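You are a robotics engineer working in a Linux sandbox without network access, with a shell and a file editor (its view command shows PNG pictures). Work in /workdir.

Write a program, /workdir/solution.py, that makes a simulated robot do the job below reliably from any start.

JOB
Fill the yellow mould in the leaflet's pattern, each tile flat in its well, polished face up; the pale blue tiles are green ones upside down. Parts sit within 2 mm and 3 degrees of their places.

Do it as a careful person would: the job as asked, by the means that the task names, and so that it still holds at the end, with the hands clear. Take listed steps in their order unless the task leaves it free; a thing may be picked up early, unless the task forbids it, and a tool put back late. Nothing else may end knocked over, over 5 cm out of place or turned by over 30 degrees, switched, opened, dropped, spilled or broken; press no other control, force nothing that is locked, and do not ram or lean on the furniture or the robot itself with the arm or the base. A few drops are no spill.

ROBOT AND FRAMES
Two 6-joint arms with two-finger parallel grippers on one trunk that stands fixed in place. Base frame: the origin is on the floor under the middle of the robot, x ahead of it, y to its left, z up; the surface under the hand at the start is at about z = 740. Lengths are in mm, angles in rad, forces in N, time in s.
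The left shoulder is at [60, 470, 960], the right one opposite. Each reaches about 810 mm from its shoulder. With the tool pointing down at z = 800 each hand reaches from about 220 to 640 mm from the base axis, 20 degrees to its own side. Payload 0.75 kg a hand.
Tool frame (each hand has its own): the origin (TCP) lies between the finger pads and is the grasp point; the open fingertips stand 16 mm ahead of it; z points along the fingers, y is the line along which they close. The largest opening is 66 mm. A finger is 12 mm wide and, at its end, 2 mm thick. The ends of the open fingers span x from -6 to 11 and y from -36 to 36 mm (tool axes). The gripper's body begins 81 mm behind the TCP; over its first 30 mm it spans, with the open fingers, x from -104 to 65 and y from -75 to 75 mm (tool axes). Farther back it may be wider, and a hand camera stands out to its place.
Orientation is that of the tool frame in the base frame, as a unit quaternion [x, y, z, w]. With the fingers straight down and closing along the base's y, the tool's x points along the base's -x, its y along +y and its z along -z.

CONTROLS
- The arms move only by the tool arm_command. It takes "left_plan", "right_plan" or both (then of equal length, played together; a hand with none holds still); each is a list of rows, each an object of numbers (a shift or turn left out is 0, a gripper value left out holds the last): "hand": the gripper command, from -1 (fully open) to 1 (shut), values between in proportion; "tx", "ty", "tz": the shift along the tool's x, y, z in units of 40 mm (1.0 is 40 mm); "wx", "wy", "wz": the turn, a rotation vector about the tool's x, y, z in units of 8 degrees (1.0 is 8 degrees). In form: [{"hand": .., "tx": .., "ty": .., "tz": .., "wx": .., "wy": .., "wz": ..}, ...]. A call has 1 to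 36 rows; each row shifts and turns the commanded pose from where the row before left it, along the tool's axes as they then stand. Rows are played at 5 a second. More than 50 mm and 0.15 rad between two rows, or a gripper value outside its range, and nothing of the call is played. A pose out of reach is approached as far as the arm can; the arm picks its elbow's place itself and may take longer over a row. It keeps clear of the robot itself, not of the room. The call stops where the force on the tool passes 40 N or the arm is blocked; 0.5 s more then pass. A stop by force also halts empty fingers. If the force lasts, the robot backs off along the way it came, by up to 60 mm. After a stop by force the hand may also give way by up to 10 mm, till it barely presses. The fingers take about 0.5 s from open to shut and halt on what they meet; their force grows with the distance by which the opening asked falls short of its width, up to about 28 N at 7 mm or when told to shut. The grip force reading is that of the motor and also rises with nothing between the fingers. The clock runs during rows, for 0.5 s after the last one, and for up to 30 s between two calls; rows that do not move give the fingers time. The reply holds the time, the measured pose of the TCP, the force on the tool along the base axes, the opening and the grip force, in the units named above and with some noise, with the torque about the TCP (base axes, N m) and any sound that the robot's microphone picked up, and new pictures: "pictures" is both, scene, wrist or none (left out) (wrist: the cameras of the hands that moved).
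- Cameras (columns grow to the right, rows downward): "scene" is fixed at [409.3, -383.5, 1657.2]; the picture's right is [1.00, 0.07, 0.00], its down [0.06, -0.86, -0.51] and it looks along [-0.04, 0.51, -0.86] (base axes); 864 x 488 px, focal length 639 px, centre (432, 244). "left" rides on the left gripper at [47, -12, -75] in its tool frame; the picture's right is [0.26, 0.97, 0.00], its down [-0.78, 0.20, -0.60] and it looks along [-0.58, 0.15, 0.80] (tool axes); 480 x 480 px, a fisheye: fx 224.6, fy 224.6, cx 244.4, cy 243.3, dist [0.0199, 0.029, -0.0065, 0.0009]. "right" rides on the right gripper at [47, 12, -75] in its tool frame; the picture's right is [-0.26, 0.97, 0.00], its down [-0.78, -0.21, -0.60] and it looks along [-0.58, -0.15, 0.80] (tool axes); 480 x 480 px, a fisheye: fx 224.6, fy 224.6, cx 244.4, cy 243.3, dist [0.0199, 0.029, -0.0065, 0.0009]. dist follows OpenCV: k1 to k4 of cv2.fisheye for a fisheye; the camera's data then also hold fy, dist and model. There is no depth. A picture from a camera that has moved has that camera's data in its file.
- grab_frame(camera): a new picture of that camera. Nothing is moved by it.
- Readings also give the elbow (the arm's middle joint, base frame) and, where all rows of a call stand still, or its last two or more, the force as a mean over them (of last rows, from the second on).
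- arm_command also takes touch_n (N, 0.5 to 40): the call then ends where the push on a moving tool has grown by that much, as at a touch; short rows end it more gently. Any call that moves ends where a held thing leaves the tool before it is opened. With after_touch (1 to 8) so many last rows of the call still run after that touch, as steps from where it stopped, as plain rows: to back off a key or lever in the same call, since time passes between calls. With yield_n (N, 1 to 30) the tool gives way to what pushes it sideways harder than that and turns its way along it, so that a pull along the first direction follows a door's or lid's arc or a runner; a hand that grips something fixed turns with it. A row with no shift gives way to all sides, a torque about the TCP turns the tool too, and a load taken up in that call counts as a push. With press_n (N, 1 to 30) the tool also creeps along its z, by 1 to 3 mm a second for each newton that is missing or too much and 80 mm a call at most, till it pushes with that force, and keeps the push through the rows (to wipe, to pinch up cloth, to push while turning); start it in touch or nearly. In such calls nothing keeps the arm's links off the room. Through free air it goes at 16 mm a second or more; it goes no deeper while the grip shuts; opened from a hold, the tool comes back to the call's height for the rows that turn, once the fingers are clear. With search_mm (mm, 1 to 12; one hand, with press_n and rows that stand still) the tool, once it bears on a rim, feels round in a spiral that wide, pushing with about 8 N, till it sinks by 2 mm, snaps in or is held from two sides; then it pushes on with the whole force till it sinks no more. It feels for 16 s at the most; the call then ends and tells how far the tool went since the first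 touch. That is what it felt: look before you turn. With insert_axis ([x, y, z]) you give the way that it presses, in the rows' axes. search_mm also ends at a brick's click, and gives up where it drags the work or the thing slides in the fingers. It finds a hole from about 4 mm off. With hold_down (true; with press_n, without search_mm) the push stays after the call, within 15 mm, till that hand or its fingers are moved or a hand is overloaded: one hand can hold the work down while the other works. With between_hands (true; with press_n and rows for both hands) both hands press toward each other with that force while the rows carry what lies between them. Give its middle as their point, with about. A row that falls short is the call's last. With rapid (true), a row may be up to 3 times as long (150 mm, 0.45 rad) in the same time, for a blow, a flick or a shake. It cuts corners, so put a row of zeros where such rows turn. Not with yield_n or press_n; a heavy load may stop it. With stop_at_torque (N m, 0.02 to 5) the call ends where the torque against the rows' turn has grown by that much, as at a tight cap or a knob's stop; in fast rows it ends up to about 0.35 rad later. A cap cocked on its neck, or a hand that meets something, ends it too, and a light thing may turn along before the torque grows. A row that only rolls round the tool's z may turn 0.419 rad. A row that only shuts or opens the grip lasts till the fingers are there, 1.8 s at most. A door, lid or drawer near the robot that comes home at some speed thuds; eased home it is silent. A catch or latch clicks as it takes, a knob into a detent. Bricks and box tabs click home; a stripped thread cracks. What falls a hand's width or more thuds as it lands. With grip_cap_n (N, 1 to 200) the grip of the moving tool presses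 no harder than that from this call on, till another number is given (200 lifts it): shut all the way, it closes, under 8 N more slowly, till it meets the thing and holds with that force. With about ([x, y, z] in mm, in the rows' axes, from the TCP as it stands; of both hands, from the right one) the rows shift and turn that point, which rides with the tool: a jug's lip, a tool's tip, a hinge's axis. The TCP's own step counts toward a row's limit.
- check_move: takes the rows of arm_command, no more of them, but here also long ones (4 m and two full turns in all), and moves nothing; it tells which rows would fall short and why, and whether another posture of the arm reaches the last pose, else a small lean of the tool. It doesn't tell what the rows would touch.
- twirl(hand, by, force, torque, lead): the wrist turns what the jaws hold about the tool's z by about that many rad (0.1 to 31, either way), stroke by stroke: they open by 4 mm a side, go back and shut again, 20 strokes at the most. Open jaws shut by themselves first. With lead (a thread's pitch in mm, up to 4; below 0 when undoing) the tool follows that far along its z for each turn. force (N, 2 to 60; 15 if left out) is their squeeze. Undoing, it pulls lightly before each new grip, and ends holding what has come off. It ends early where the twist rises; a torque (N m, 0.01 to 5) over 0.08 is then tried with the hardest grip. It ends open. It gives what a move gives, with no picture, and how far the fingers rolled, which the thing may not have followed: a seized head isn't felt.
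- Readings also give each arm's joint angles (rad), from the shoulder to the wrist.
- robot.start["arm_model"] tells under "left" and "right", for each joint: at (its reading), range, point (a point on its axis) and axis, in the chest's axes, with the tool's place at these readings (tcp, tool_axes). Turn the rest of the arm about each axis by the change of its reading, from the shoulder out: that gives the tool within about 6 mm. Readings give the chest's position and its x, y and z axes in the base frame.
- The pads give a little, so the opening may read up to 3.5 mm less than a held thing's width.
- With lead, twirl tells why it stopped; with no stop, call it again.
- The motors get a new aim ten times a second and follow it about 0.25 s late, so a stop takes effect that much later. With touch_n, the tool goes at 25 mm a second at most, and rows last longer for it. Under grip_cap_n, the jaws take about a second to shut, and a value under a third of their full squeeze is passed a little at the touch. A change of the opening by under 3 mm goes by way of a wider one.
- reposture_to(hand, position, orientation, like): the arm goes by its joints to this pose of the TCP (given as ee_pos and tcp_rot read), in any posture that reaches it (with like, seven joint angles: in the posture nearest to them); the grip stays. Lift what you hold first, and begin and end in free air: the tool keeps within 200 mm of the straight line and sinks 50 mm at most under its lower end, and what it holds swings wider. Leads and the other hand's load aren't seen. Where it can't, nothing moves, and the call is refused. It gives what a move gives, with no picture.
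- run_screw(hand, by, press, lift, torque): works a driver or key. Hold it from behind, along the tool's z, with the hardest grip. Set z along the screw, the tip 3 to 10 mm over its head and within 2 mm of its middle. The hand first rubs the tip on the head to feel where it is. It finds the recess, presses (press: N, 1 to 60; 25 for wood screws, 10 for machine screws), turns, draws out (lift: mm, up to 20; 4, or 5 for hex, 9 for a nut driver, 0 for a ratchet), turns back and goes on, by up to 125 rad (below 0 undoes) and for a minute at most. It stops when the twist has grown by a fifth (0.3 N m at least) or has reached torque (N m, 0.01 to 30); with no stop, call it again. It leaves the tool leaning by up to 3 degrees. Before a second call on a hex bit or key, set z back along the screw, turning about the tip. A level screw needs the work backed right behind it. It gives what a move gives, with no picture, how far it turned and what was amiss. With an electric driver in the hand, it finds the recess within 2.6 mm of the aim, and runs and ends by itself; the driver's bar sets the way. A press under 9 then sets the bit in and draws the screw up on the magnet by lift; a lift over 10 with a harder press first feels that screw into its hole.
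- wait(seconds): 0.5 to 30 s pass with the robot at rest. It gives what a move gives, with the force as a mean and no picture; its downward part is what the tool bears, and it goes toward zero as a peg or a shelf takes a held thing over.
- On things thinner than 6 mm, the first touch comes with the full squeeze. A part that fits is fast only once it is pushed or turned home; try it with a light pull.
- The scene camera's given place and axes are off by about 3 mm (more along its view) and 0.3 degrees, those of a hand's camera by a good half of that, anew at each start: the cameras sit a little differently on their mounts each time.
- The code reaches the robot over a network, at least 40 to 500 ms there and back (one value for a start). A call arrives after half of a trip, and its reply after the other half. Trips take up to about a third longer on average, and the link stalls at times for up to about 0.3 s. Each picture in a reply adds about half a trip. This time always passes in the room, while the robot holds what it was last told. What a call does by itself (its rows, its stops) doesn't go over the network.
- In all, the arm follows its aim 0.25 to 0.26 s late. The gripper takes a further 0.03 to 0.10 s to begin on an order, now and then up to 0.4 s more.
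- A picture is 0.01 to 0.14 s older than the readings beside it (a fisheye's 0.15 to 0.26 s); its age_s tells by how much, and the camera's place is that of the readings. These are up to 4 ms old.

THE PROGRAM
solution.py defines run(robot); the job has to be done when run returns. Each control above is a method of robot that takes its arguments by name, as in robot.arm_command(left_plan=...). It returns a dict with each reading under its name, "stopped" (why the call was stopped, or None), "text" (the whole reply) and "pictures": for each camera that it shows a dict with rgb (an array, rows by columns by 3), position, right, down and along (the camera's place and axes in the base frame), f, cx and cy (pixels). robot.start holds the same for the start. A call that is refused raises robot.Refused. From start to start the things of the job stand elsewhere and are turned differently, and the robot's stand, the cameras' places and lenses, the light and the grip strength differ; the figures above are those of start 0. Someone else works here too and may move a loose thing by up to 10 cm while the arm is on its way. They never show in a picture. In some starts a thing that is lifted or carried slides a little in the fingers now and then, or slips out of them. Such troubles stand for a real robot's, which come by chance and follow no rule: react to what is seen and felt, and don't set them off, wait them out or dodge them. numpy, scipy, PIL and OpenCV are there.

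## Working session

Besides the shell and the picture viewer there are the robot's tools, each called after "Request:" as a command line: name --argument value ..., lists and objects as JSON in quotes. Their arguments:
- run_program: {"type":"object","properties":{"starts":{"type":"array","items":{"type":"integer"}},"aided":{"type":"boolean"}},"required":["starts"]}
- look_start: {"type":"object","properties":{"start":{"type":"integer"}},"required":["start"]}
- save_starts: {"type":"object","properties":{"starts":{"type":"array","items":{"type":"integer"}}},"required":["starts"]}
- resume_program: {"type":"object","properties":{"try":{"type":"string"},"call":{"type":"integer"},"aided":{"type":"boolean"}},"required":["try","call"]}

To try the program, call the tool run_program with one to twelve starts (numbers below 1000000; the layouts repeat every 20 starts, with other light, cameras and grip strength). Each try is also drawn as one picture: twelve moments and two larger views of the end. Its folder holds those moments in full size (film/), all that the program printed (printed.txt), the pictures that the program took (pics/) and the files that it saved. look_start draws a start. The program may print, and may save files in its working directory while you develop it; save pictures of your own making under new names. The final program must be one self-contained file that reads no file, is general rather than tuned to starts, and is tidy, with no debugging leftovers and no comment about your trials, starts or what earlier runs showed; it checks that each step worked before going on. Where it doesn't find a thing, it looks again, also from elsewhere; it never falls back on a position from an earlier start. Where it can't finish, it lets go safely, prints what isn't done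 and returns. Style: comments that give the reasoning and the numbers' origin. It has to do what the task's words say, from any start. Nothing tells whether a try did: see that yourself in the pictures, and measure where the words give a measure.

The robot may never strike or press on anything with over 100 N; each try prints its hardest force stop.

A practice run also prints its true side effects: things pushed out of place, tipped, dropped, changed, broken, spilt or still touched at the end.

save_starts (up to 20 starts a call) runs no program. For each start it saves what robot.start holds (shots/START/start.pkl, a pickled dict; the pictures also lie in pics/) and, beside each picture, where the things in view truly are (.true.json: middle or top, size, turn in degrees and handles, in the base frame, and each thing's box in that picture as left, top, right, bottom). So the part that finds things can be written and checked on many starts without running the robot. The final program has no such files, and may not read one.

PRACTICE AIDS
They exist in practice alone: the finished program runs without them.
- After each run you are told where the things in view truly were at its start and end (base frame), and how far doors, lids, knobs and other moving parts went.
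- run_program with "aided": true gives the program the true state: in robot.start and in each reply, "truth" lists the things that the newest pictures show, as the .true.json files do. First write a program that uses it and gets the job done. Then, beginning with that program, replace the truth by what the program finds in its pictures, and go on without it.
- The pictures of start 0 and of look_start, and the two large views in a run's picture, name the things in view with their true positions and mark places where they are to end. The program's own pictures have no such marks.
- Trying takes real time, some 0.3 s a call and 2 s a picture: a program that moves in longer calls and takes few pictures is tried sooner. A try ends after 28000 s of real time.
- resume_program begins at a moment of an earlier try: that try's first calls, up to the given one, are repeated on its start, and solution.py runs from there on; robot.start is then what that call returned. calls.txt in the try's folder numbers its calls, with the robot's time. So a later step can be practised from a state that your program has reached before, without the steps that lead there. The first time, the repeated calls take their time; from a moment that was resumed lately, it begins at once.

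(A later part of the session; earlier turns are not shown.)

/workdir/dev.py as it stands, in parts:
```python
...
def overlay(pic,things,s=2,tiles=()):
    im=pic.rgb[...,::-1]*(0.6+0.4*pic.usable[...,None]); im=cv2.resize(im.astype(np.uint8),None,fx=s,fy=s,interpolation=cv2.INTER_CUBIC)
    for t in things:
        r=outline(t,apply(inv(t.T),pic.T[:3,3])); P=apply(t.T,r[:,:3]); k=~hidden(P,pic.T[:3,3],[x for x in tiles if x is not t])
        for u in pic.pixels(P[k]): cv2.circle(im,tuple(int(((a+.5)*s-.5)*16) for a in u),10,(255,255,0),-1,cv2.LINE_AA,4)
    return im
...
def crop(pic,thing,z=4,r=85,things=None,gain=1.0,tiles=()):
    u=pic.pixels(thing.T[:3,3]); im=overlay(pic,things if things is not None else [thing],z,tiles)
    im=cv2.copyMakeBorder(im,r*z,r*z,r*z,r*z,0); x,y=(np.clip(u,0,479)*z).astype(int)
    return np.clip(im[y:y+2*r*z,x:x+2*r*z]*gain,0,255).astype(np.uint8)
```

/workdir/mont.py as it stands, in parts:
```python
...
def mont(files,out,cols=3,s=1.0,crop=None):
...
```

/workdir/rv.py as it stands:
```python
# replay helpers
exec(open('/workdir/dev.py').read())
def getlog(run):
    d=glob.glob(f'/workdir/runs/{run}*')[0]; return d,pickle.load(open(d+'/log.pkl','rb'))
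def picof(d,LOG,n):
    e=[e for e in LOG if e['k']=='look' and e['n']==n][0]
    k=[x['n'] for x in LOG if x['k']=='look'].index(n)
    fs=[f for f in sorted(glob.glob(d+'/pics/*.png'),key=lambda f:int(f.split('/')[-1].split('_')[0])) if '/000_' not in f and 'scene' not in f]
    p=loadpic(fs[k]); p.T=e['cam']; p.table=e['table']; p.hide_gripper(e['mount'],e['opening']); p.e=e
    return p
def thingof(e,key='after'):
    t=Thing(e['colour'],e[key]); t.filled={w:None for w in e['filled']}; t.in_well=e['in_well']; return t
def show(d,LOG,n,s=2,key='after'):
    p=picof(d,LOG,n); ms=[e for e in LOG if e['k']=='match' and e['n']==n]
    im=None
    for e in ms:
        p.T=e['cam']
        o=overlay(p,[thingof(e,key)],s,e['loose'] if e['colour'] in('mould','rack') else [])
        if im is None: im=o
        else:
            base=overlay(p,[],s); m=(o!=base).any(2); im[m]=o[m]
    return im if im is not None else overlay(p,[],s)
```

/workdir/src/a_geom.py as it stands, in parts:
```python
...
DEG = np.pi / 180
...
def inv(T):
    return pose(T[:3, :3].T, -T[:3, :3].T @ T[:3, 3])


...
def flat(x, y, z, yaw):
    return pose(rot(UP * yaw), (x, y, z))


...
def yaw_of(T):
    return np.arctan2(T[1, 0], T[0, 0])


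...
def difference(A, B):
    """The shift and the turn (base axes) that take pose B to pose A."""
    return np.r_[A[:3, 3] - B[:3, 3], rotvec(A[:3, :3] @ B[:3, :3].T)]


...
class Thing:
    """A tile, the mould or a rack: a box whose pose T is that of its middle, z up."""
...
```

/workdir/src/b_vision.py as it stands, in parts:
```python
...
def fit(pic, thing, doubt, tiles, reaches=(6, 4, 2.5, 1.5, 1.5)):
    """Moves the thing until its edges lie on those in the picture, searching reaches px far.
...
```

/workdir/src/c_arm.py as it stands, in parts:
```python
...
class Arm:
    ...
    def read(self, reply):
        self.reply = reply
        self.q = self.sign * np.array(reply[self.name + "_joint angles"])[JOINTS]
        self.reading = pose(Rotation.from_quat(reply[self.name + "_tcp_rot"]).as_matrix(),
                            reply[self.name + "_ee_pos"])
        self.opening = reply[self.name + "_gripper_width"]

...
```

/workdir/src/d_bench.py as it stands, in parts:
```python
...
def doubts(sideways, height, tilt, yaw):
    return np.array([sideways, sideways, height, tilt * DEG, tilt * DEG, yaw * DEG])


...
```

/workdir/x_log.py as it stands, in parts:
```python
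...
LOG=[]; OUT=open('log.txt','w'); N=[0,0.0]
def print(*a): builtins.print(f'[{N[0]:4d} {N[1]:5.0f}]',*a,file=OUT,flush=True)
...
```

```bash
cd /workdir; cat > lg.sh <<'E'
#!/bin/bash
# lg.sh run from to : compact log
awk -v a=${2:-0} -v b=${3:-99999} '{n=substr($0,2,4)+0; if (substr($0,1,1)!="[" || (n>=a && n<=b)) print}' runs/$1*/log.txt | sed -E 's/ +/ /g; s/\[ /[/g; s/ F \[.*//; s/-0\.0/0/g; s/ 0\.0/ 0/g' | cut -c1-${4:-170}
E
chmod +x lg.sh; ./lg.sh 010_start0 9 | grep -v '^ ' | head -120; echo; ./lg.sh 010_start7 9 | grep -v '^ '| head -40
```

```text
[9 25] match rack 60 0.93 [1.8 5.7 -1.2] [1.4 -0.3 -0.3]
[9 25] scan [('r', 1.87, 432, 451), ('r', 1.84, 593, 490), ('g', 1.89, 511, 470), ('g', 1.82, 334, 520), ('b', 0.91, 355, 433), ('c', 1.99, 412, 537), ('c', 1.96, 491, 55
[9 25] loose 16 [('b', 333, -7, 760.0), ('c', 412, 537, 760.0), ('g', 480, -117, 760.0), ('b', 320, -95, 760.0), ('c', 491, 557, 760.0), ('g', 401, -106, 760.0), ('c', 56
[9 25] fetch
[9 25] (3, 0) cream cream False left 0
[9 25] pick
[10 31] grip
[11 31] match cream 30 0.77 [-0.7 3.2 -1.2] [0.1 0.8 -0.3]
[12 33] step [1.4 1.7 -33.2] miss [-0.6 0.2 0.8] [0.2 -0.1 0.3]
[13 34] step [0.6 -0.2 -0.8] miss [0.6 -0.1 0.4] [0 -0.3 0]
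[14 34] match cream 0 0.90 [0 0.5 -0.6] [0.1 0.5 0.1]
[15 35] gripped 46.9 depth 3.5
[16 36] step [0.0 0 25.0] miss [-1.1 0.1 -1.6] [0.1 0.1 0]
[16 36] insert
[18 40] match cream held 0 0.90 [-0.7 -0.1 0.7] [-0.6 -1.5 0]
[18 40] match mould 30 0.90 [-1.1 1.0 0.4] [-0.6 -0.1 0.1]
[18 40] state [2.7 -1.9] h 20.4 [0.0 -1.0 -0.7] depth 4.3
[19 43] step [3.6 2.2 -18.1] miss [2.7 0.9 0.4] [-0.1 -0.1 0.6]
[20 45] step [-2.7 -0.9 -0.4] miss [1.6 0.9 -0.2] [-0.1 0.1 0.7]
[21 46] step [-1.6 -0.9 0.2] miss [0.6 -0.1 -1.4] [-0.1 0 0.4]
[22 46] match cream held 0 0.89 [0.0 0 0.1] [-0.1 0 0.1]
[22 46] match mould 0 0.89 [-0.2 0 -0.1] [0.1 -0.1 0.1]
[22 46] state [-1.1 -1.1] h 1.6 [-0.3 0.1 0.4] depth 4.3
[23 48] step [-0.8 0.2 -3.8] miss [-2.5 1.6 -1.3] [0.4 0.2 0]
[24 49] step [2.5 -1.6 1.3] miss [1.0 -1.0 1.1] [0.1 -0.1 0]
[25 50] step [-1.0 1.0 -1.1] miss [0.9 -1.4 0.8] [-0.2 -0.2 0.1]
[26 50] match cream held 0 0.83 [1.2 0.2 -0.7] [-0.1 2.2 0]
[26 50] match mould 0 0.88 [-1.4 1.3 0.1] [-0.1 -0.1 -0.2]
[26 50] state [-3.6 -3.3] h -1.5 [0.1 2.1 0.3] depth 3.5
[27 52] step [-6.1 3.4 0.3] miss [1.1 0 -0.7] [0 -0.1 -0.1]
[28 52] match cream held 0 0.72 [0.0 0 0] [-0.5 0.3 -0.2]
[28 52] match mould 0 0.89 [-0.9 0.5 0.1] [0.1 -0.1 -0.1]
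[28 52] state [-1.1 0.4] h -3.1 [-0.5 0.4 -0.3] depth 3.5
[29 54] step [-2.2 -0.4 0.8] miss [1.1 0.4 -1.1] [0.0 -0.1 0.1]
[30 54] match cream held 0 0.70 [0 0 0] [-0.3 0.1 -0.1]
[30 54] match mould 0 0.84 [-0.9 0.3 0.1] [-0.1 0 -0.1]
[30 54] state [-1.1 0.3] h -3.5 [-0.2 0 0.1] depth 3.6
[31 56] step [-2.2 0.3 1.2] miss [-0.1 0.7 -1.0] [-0.2 -0.1 0]
[32 56] match cream held 0 0.71 [0 0 0] [-0.2 0 -0.1]
[32 56] match mould 0 0.84 [-2.0 1.3 -0.3] [0 0 -0.3]
[32 56] state [-1.1 0.3] h -3.1 [-0.3 0 0.2] depth 3.6
[33 58] step [-2.1 -0.5 0.8] miss [-0.2 0.5 -0.6] [0.0 0 0]
[34 58] match cream held 0 0.71 [0.0 0 0] [-0.1 0 -0.1]
[34 58] match mould 0 0.85 [-2.1 0.4 0.2] [-0.1 0 -0.2]
[34 58] state [-1.1 0.3] h -3.1 [0.0 0 0.1] depth 3.6
[35 60] step [-2.1 -0.3 0.9] miss [0.3 0.6 -0.4] [0.1 0.2 0.1]
[36 60] match cream held 0 0.71 [0 0 0] [0 0 0]
[36 60] match mould 0 0.85 [-1.6 0.4 0] [0.1 0.1 -0.2]
[36 60] state [-1.0 0.5] h -2.3 [0.0 0.1 0.2] depth 3.7
[37 62] step [-2.1 -0.4 0.1] miss [1.3 0.6 0.2] [0.0 -0.1 0.3]
[38 62] match cream held 0 0.71 [0 0 0] [0.1 -0.1 0.1]
[38 62] match mould 0 0.85 [-0.6 0.4 -0.1] [0 0 -0.1]
[38 62] state [-1.0 0.4] h -1.9 [0.1 -0.1 0.4] depth 3.7
[39 64] step [-2.1 -0.4 -0.3] miss [0.9 0.2 0.1] [0.2 0 0.3]
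[40 64] match cream held 0 0.71 [0.0 0 0] [0 0 0]
[40 64] match mould 0 0.85 [-1.0 0.1 0.1] [0.0 0 -0.2]
[40 64] state [-1.0 0.4] h -2.0 [0.2 0 0.5] depth 3.6
[41 66] step [-2.1 -0.4 -0.1] miss [0.6 0.6 -0.5] [-0.2 -0.5 0.1]
[42 66] match cream held 0 0.71 [0.0 0 0] [-0.1 0.1 -0.1]
[42 66] match mould 0 0.88 [-1.2 0.5 0.2] [0.0 -0.1 -0.2]
[42 66] state [-1.2 0.3] h -3.2 [-0.4 -0.3 0.3] depth 3.6
[43 68] step [-2.2 0.2 0.7] miss [-0.3 -0.3 0.2] [0.0 -0.2 0]
[44 68] match cream held 0 0.71 [0 0 0] [0.2 -0.1 0]
[44 68] match mould 0 0.85 [-2.0 0.3 0.1] [0 0 -0.3]
[44 68] state [-1.0 0.5] h -2.1 [0.2 -0.4 0.3] depth 3.7
[45 70] step [-1.9 -0.3 -0.2] miss [1.4 0.5 0.1] [0.3 -0.3 0.3]
[46 70] match cream held 0 0.71 [0.0 0 0] [0 0 0]
[46 70] match mould 0 0.89 [-0.5 0.2 0] [0.1 0 0]
[46 70] state [-1.0 0.5] h -2.1 [0.2 -0.3 0.3] depth 3.6
[47 72] step [-2.0 -0.3 -0.1] miss [-0.5 0 0] [0.1 0.3 0.1]
[48 72] match cream held 0 0.71 [0 0 0] [-0.1 0.1 0]
[48 72] match mould 0 0.85 [-2.3 0.3 -0.4] [-0.2 0 -0.4]
[48 72] state [-0.9 0.4] h -1.8 [0.2 0.3 0.4] depth 3.7
[49 74] step [-2.2 -0.3 -0.2] miss [1.1 -0.5 0.4] [-0.2 -0.1 0.1]
[50 74] match cream held 0 0.71 [0 0 0] [0.0 0.1 0]
[50 74] match mould 0 0.84 [-0.7 -0.1 0.3] [0.0 0 -0.2]
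[50 74] state [-0.9 -0.2] h -2.1 [-0.2 0 0.3] depth 3.7
[50 74] trouble: the tile doesn't go into its well
[50 74] recover
[51 76] step [-3.5 1.3 29.8] miss [-0.4 -2.8 -1.4] [0.0 0.1 -0.1]
[53 78] step [0 -0.1 30.0] miss [0.3 0 -0.2] [-0.1 0.2 0]
[53 78] survey
[55 80] match cream held 0 0.79 [-1.2 0 0.9] [0.1 -2.7 0.1]
[55 80] match mould 60 0.96 [-0.6 -1.6 0.7] [0.0 -0.1 -0.3]
[55 80] state [78.6 80.1] h 159.3 [3.0 3.5 -5.0] depth 4.6
[55 80] scan [('r', 1.77, 430, 448), ('g', 1.79, 354, 432), ('b', 0.69, 338, -1), ('c', 1.64, 412, -16)]
[58 88] match rack 60 0.99 [-0.3 -0.3 -0.5] [-0.1 0 0.1]
[58 88] scan [('r', 1.61, 576, -44), ('r', 1.47, 560, -128), ('g', 1.96, 400, -107), ('b', 1.99, 332, -8), ('g', 1.98, 480, -118), ('b', 1.97, 320, -96), ('b', 1.7, 493, 
[61 97] match cream held 0 0.95 [-0.2 0 -0.1] [0 -0.2 -0.1]
[61 97] match rack 60 0.86 [-0.7 0.4 0.1] [-0.7 -0.1 -0.2]
[61 97] scan [('r', 0.96, 432, 452), ('g', 1.89, 333, 520), ('b', 0.9, 355, 435), ('c', 1.99, 412, 537)]
[64 104] scan [('r', 1.52, 543, -473), ('b', 0.94, 319, -97), ('b', 0.82, 200, -300), ('b', 0.56, 394, -104)]
[66 108] scan [('r', 1.69, 559, -128), ('r', 0.99, 555, -44), ('b', 0.99, 335, -10), ('b', 0.97, 321, -97), ('b', 0.95, 402, -107), ('g', 1.78, 480, -117), ('b', 0.93, 49
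[69 114] match cream held 0 0.86 [0.0 0 -0.1] [-0.1 0.3 0]
[69 114] scan [('b', 0.95, 333, -9), ('b', 0.83, 204, 37), ('c', 0.55, 409, -20)]
[71 118] match cream held 0 0.95 [-0.1 0 0.1] [0.3 -0.1 0.1]
[71 118] scan [('g', 1.8, 511, 470), ('b', 0.81, 333, 520)]
[73 121] match cream held 0 0.90 [1.3 -0.1 -0.9] [0.2 1.4 0]
[73 121] scan [('b', 0.96, 335, 525), ('g', 1.82, 354, 438)]
[76 127] scan [('r', 0.93, 557, -128), ('b', 1.17, 478, -118), ('b', 0.88, 407, -472)]
[78 130] scan [('r', 0.96, 557, -127), ('b', 0.99, 479, -115), ('b', 0.98, 400, -106), ('b', 0.98, 490, -29), ('b', 0.57, 331, -98), ('c', 1.0, 412, -17)]
[81 138] match cream held 0 0.93 [0 0 -0.2] [0.0 0.1 0.1]
[81 138] scan [('r', 1.77, 571, -42), ('b', 0.87, 493, -28)]
[83 142] match cream held 0 00 [0.0 0 0] [0.0 0 0]
[83 142] match cream held 0 00 [0.0 0 0] [0.0 0 0]
[83 142] match cream held 20 00 [0.0 0 0] [0.0 0 0]
[83 142] Traceback (most recent call last):
<run_path>.Trouble: the tile doesn't go into its well

During handling of the above exception, another exception occurred:

Traceback (most recent call last):
<run_path>.Trouble: the tile in the fingers isn't seen


[10 36] grip
[11 36] match cream 30 1.00 [-1.2 1.4 1.3] [0 0.5 -0.6]
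[12 38] step [-0.6 -0.9 -28.7] miss [0.2 -1.1 1.1] [-0.1 0 -0.1]
[13 40] step [-0.2 1.1 -1.1] miss [-0.3 -0.5 0] [0.1 0 -0.3]
[14 40] match cream 0 0.97 [-0.2 0.5 -0.1] [0.0 0.1 0]
[15 42] gripped 46.9 depth 4.9
[16 44] step [0.0 0 25.0] miss [-0.7 0 -2.8] [0 0.1 0.1]
[16 44] insert
[18 48] match cream held 0 00 [0.0 0 0] [0.0 0 0]
[18 48] match cream held 0 00 [0.0 0 0] [0.0 0 0]
[18 48] match cream held 20 00 [0.0 0 0] [0.0 0 0]
[18 48] trouble: the tile in the fingers isn't seen
[18 48] recover
[19 50] step [-4.4 2.1 29.6] miss [2.0 0.4 -0.6] [0 -0.2 0.2]
[21 53] step [0.0 0.1 30.0] miss [-0.3 0 -0.8] [0 0.1 0.1]
[21 53] survey
[23 55] match cream held 0 0.84 [0.9 -0.1 -0.3] [-0.3 -0.6 0.4]
[23 55] match mould 60 0.97 [-0.4 -0.1 0.1] [0.1 -0.2 -0.3]
[23 55] state [79.0 75.4] h 161.7 [3.3 9.0 2.6] depth 4.7
[23 55] scan [('r', 1.36, 456, 311), ('g', 1.7, 378, 311), ('b', 0.69, 353, -96), ('c', 1.58, 431, -121)]
[25 60] match cream held 0 0.95 [0 -0.1 -0.3] [-0.9 0.6 -0.1]
[25 60] match rack 60 0.90 [-0.6 0.5 -0.3] [0.0 0.3 -0.3]
[25 60] scan [('r', 0.98, 458, 317), ('g', 1.99, 372, 403), ('b', 0.89, 379, 315), ('b', 0.6, 530, 319), ('c', 2.0, 453, 404)]
[28 71] match rack 60 0.99 [-0.5 -0.1 0.1] [0.2 0 0]
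[28 71] scan [('r', 1.8, 590, -150), ('r', 1.93, 575, -234), ('g', 1.76, 413, -205), ('g', 1.87, 493, -220), ('b', 1.98, 333, -190), ('b', 1.95, 510, -131), ('b', 1.94, 3
[30 77] scan [('r', 1.5, 564, -233), ('b', 0.97, 333, -189), ('b', 0.95, 348, -104), ('b', 0.6, 492, -221), ('b', 0.7, 202, -372), ('b', 0.68, 202, -328)]
[32 81] scan [('r', 0.94, 555, -223), ('b', 0.98, 350, -101), ('b', 0.95, 335, -187), ('b', 0.89, 506, -130), ('b', 0.58, 494, -211), ('c', 0.98, 429, -114)]
[35 89] match cream held 0 0.94 [0.0 0.1 0.3] [0.6 0.2 -0.1]
[35 89] scan [('g', 1.5, 373, 393), ('g', 1.32, 377, 308), ('g', 1.26, 535, 315), ('b', 0.87, 206, 31)]
[37 93] match cream held 0 00 [0.0 0 0] [0.0 0 0]
[37 93] match cream held 0 00 [0.0 0 0] [0.0 0 0]
[37 93] match cream held 20 00 [0.0 0 0] [0.0 0 0]
[37 93] Traceback (most recent call last):
<run_path>.Trouble: the tile in the fingers isn't seen

During handling of the above exception, another exception occurred:

Traceback (most recent call last):
<run_path>.Trouble: the tile in the fingers isn't seen
```

```bash
cd /workdir && cat >> rv.py <<'E'
def zoom(d,LOG,n,z=4,r=90,which=0,key='after',gain=1.0,raw=False):
    p=picof(d,LOG,n); ms=[e for e in LOG if e['k']=='match' and e['n']==n]; e=ms[which]; p.T=e['cam']
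    t=thingof(e,key); ts=[] if raw else [t]+[thingof(x) for x in ms if x['colour'] in('mould',)][-1:]
    im=crop(p,t,z,r,ts,gain); cv2.putText(im,str(n),(5,20),0,0.7,(255,255,255),2); return im
E
python3 - <<'E'
exec(open('/workdir/rv.py').read())
d,L=getlog('010_start0'); d2,L2=getlog('010_start7')
mont([zoom(d,L,n,3,95) for n in (14,22,26,48,83)]+[zoom(d2,L2,18,3,95)],'v/a.png',3,1)
E
```

```text
(no output)
```

View /workdir/v/a.png

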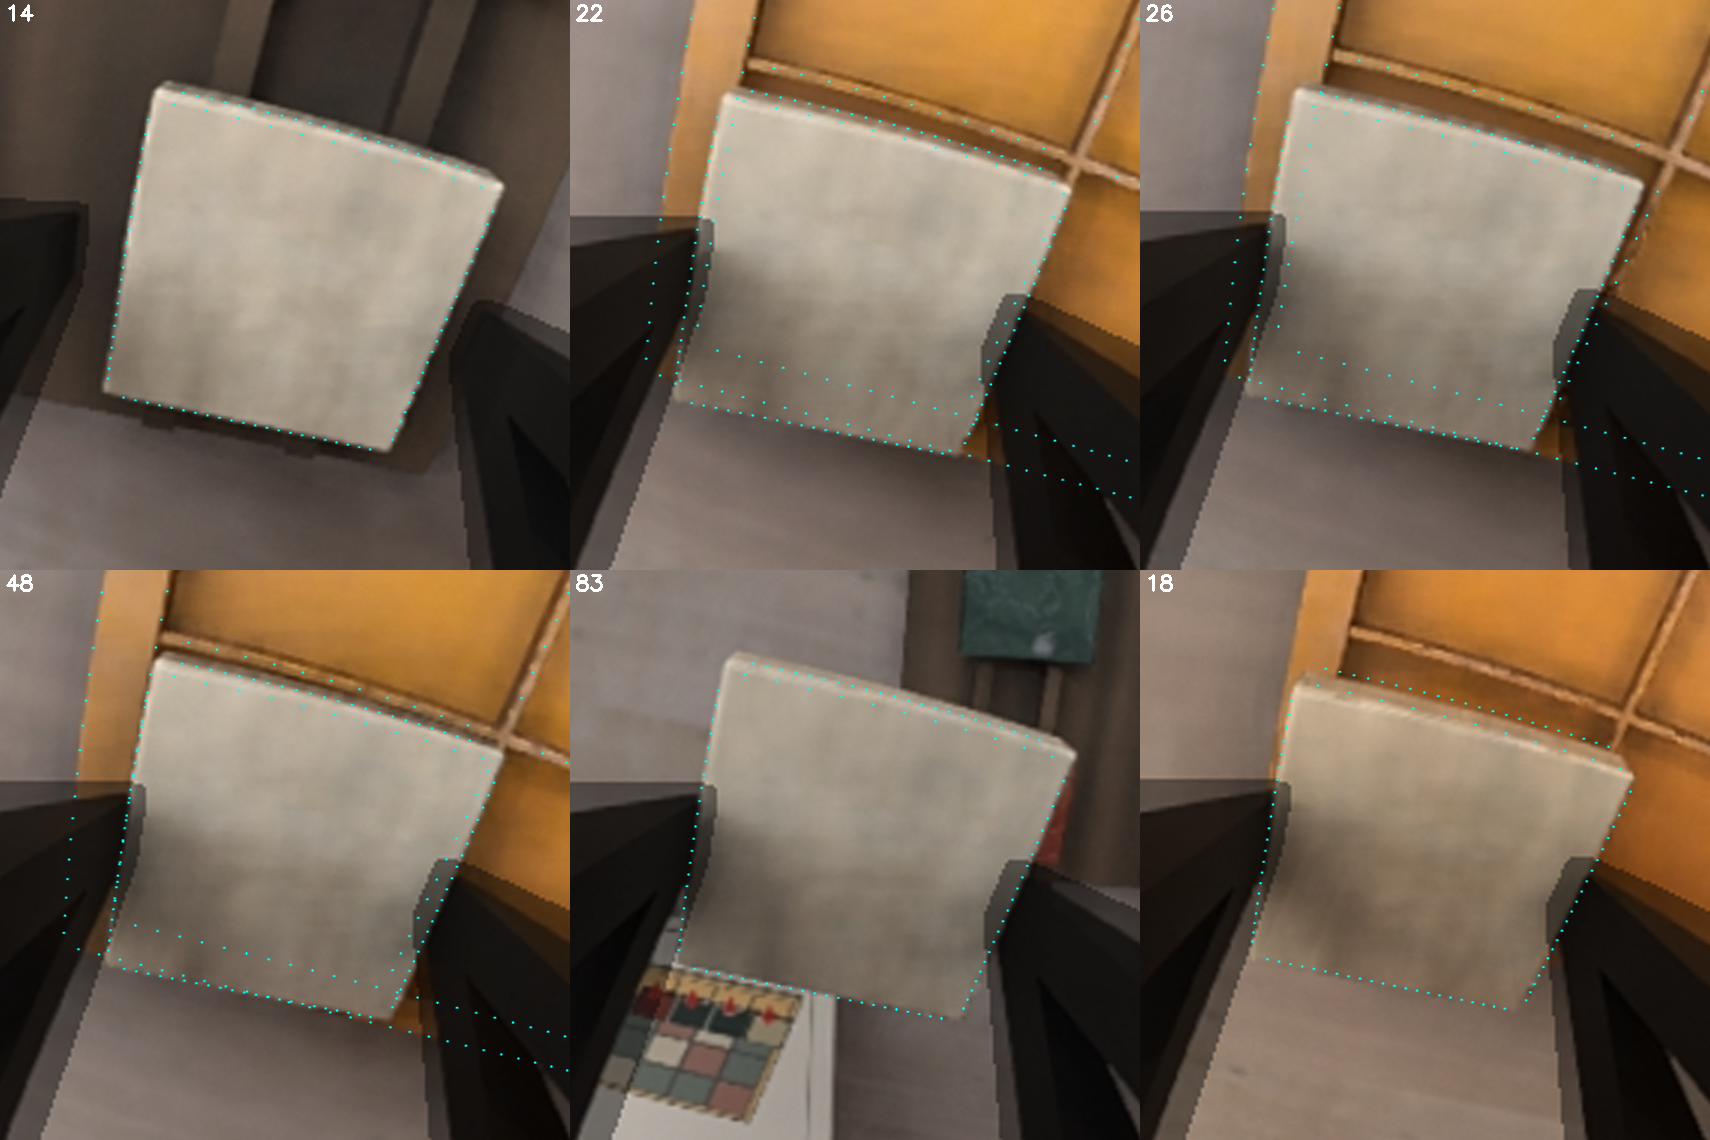

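```bash
cd /workdir && cat > t28.py <<'E'
exec(open('/workdir/rv.py').read())
np.set_printoptions(precision=2, suppress=True, linewidth=200, floatmode='fixed')
class B(Bench):
    def __init__(s): pass
b=B(); ims=[]
for run,ns in (('010_start0',(11,14)),('010_start7',(11,14)),('008',(11,16,20))):
  d,L=getlog(run)
  rack=[e for e in L if e['k']=='match' and e['colour']=='rack'][1]
  for n in ns:
    p=picof(d,L,n); e=[e for e in L if e['k']=='match' and e['n']==n][0]; p.T=e['cam']
    R=Thing('rack',flat(*rack['after'][:2,3],743,yaw_of(rack['after']))); b.loose=[Thing('red',T) for T in e['loose']+[e['after']]]
    R0=R.T; sh=fit(p,R,doubts(5,3,1.5,2),[t.T for t in b.loose],(10,7,4,2.5,1.5,1.5))
    true=flat(*R.T[:2,3],743,yaw_of(R.T)); X=true@inv(R.T); ims.append(overlay(p,[R],1.3,e['loose']))
    t=X@e['after']; print(run,n,sh[:4],'rack moved',difference(R.T,R0)[:3],difference(R.T,R0)[3:]/DEG,'tile z',round(t[2,3]-760,2),'tilt',t[:2,2]/DEG)
mont(ims[:6],'v/a.png',3,1)
E
python3 t28.py
```

```text
010_start0 11 [0.95 1.00  nan 1.00] rack moved [-3.88 -2.38 -0.36] [-0.41 -0.25  0.33] tile z -0.83 tilt [ 1.08 -0.49]
010_start0 14 [0.85 0.93  nan  nan] rack moved [-4.18 -2.99  0.76] [-0.14 -0.46  0.50] tile z -2.07 tilt [ 0.99 -0.22]
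010_start7 11 [nan nan nan nan] rack moved [0.00 0.00 0.00] [0.00 0.00 0.00] tile z 1.29 tilt [0.47 0.04]
010_start7 14 [nan nan nan nan] rack moved [0.00 0.00 0.00] [0.00 0.00 0.00] tile z -0.09 tilt [ 0.11 -0.02]
008 11 [1.00 0.97  nan 1.00] rack moved [-4.07 -2.24 -0.05] [-0.05 -0.07  0.28] tile z -0.86 tilt [ 0.82 -0.21]
008 16 [0.90 1.00  nan  nan] rack moved [-4.00 -2.80  0.56] [-0.22 -0.44  0.45] tile z -0.83 tilt [ 0.05 -0.16]
008 20 [0.85 1.00  nan  nan] rack moved [-4.18 -2.56  0.26] [-0.01 -0.25  0.45] tile z -1.1 tilt [-0.04 -0.05]
```

View /workdir/v/a.png

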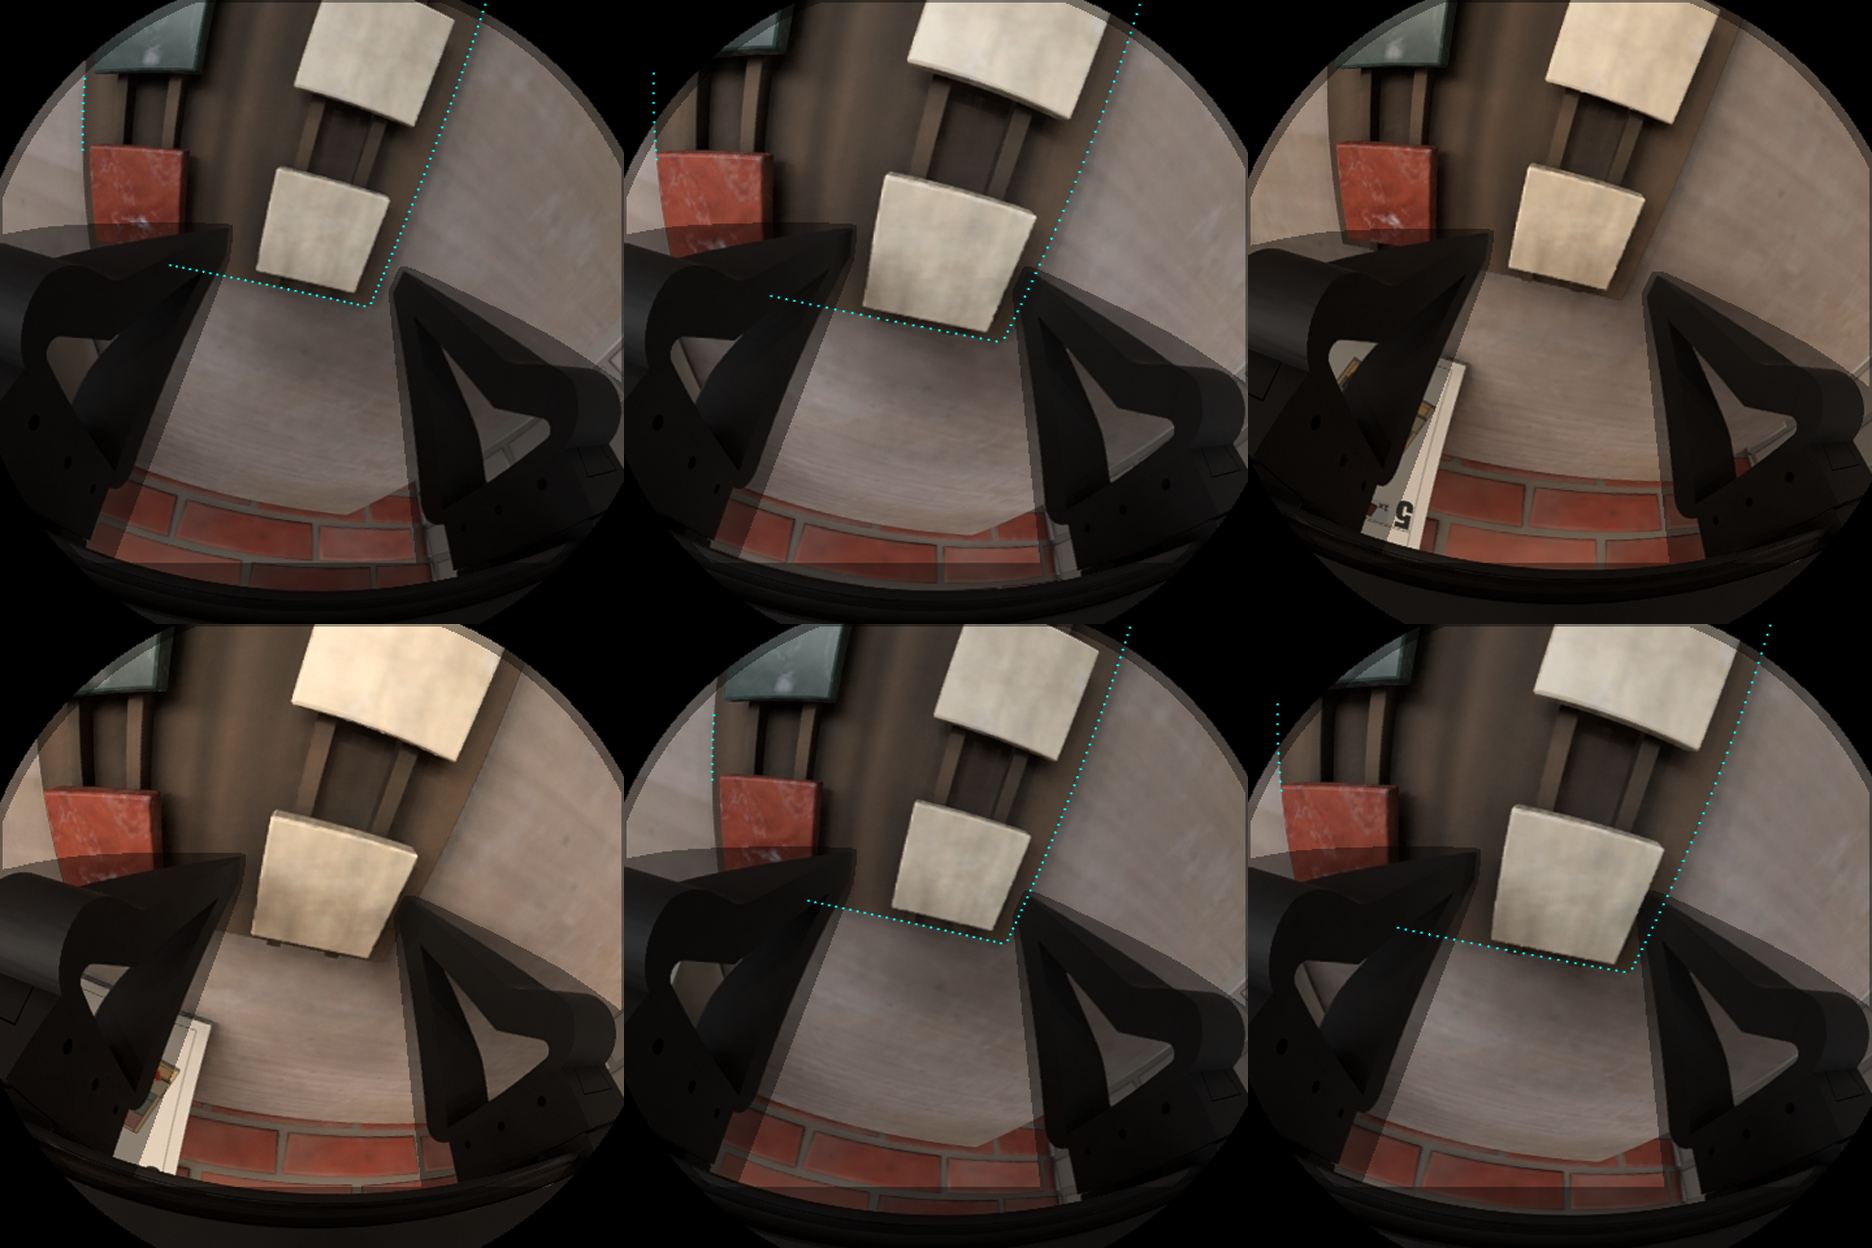

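```bash
cd /workdir && python3 - <<'E'
exec(open('/workdir/rv.py').read())
d,L=getlog('010_start0'); d2,L2=getlog('010_start7')
mont([show(d,L,n,1.3) for n in (64,6,3)]+[show(d2,L2,n,1.3) for n in (3,6,9)],'v/a.png',3,1)
E
```

```text
Traceback (most recent call last):
  File "<stdin>", line 3, in <module>
  File "<string>", line 14, in show
  File "<string>", line 6, in picof
IndexError: list index out of range
```

View /workdir/v/a.png

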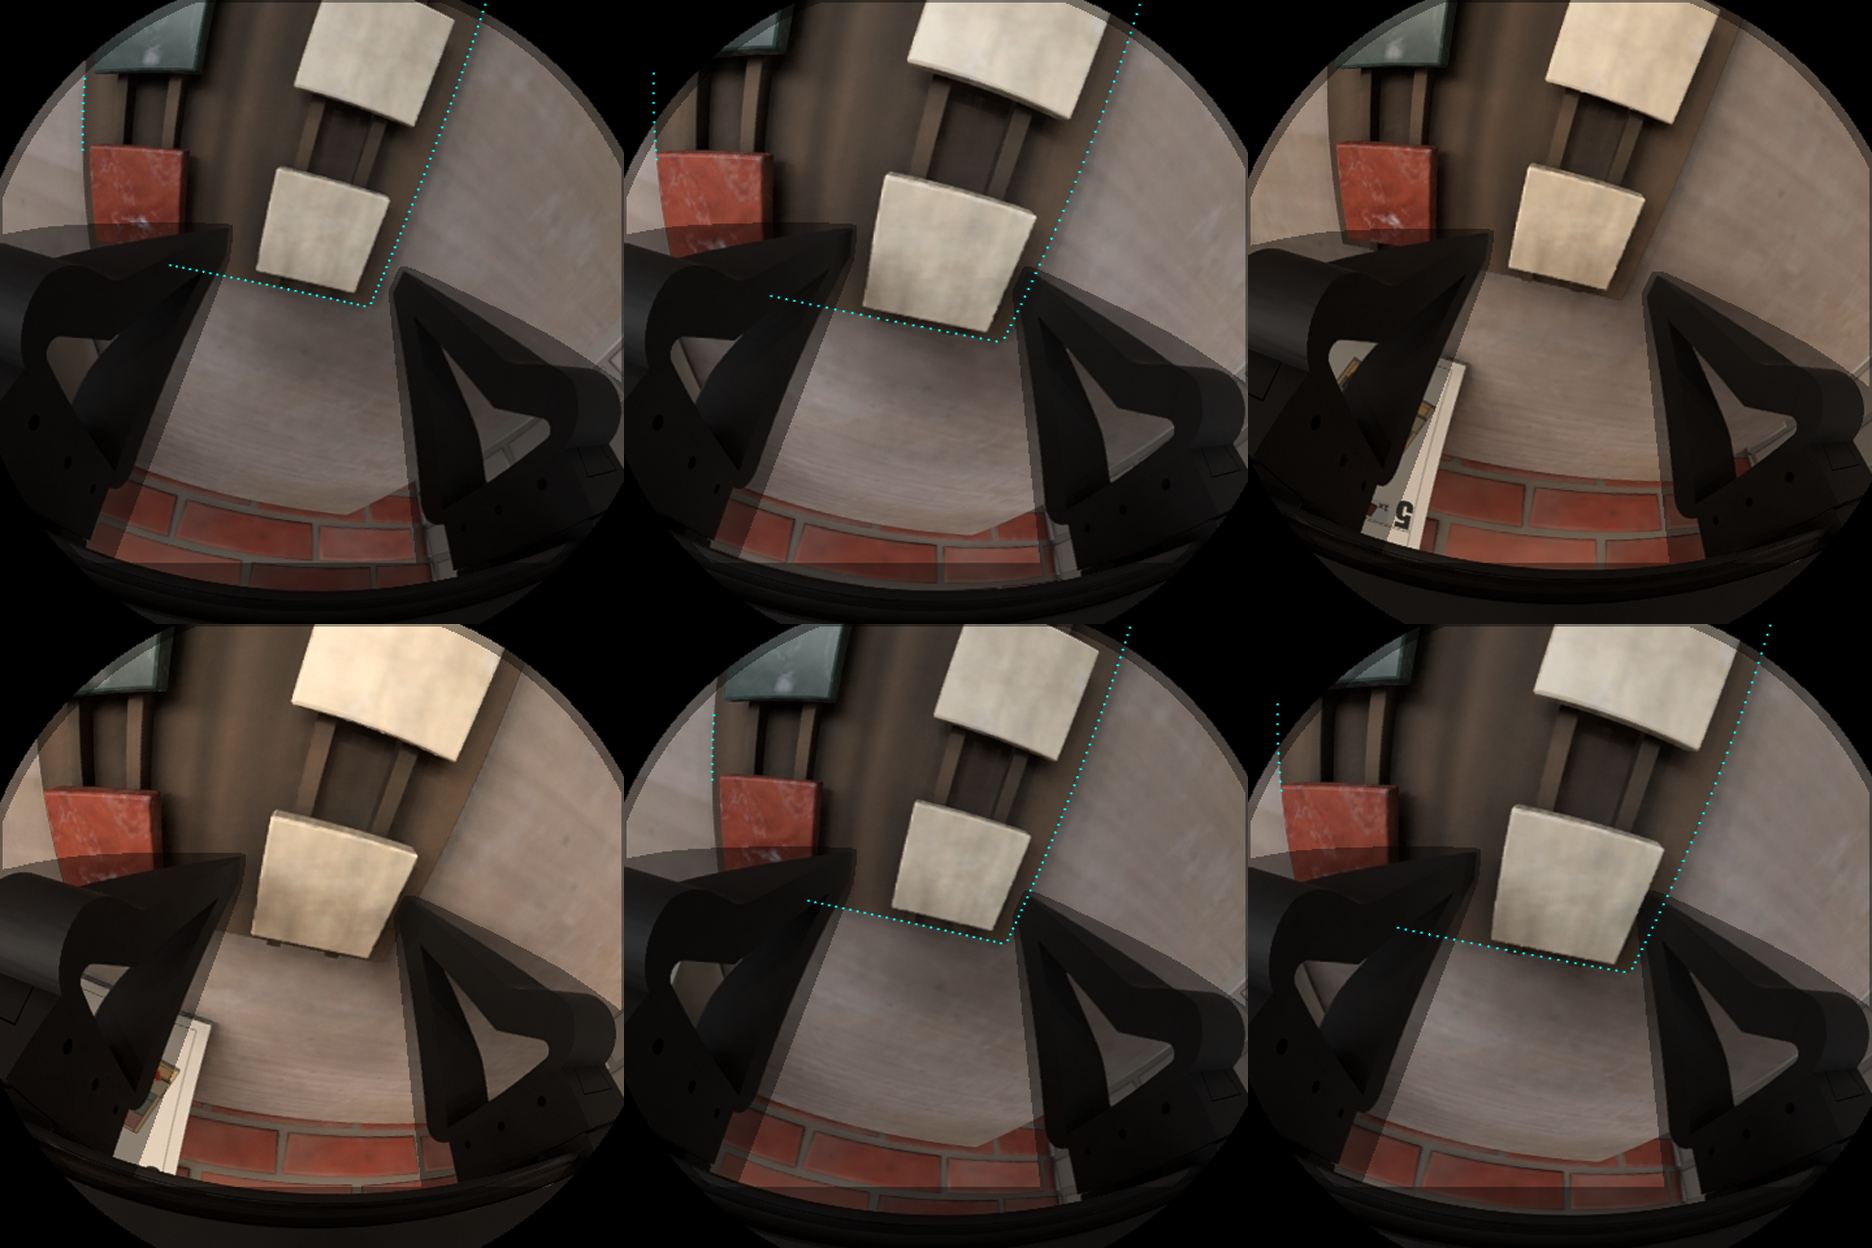

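```bash
cd /workdir && python3 - <<'E'
exec(open('/workdir/rv.py').read())
d,L=getlog('010_start0'); d2,L2=getlog('010_start7')
n2=[e['n'] for e in L2 if e['k']=='look'][:3]; print(n2)
mont([show(d,L,n,1) for n in (64,6,3)]+[show(d2,L2,n,1) for n in n2],'v/b.png',3,1)
E
```

```text
[3, 5, 8]
```

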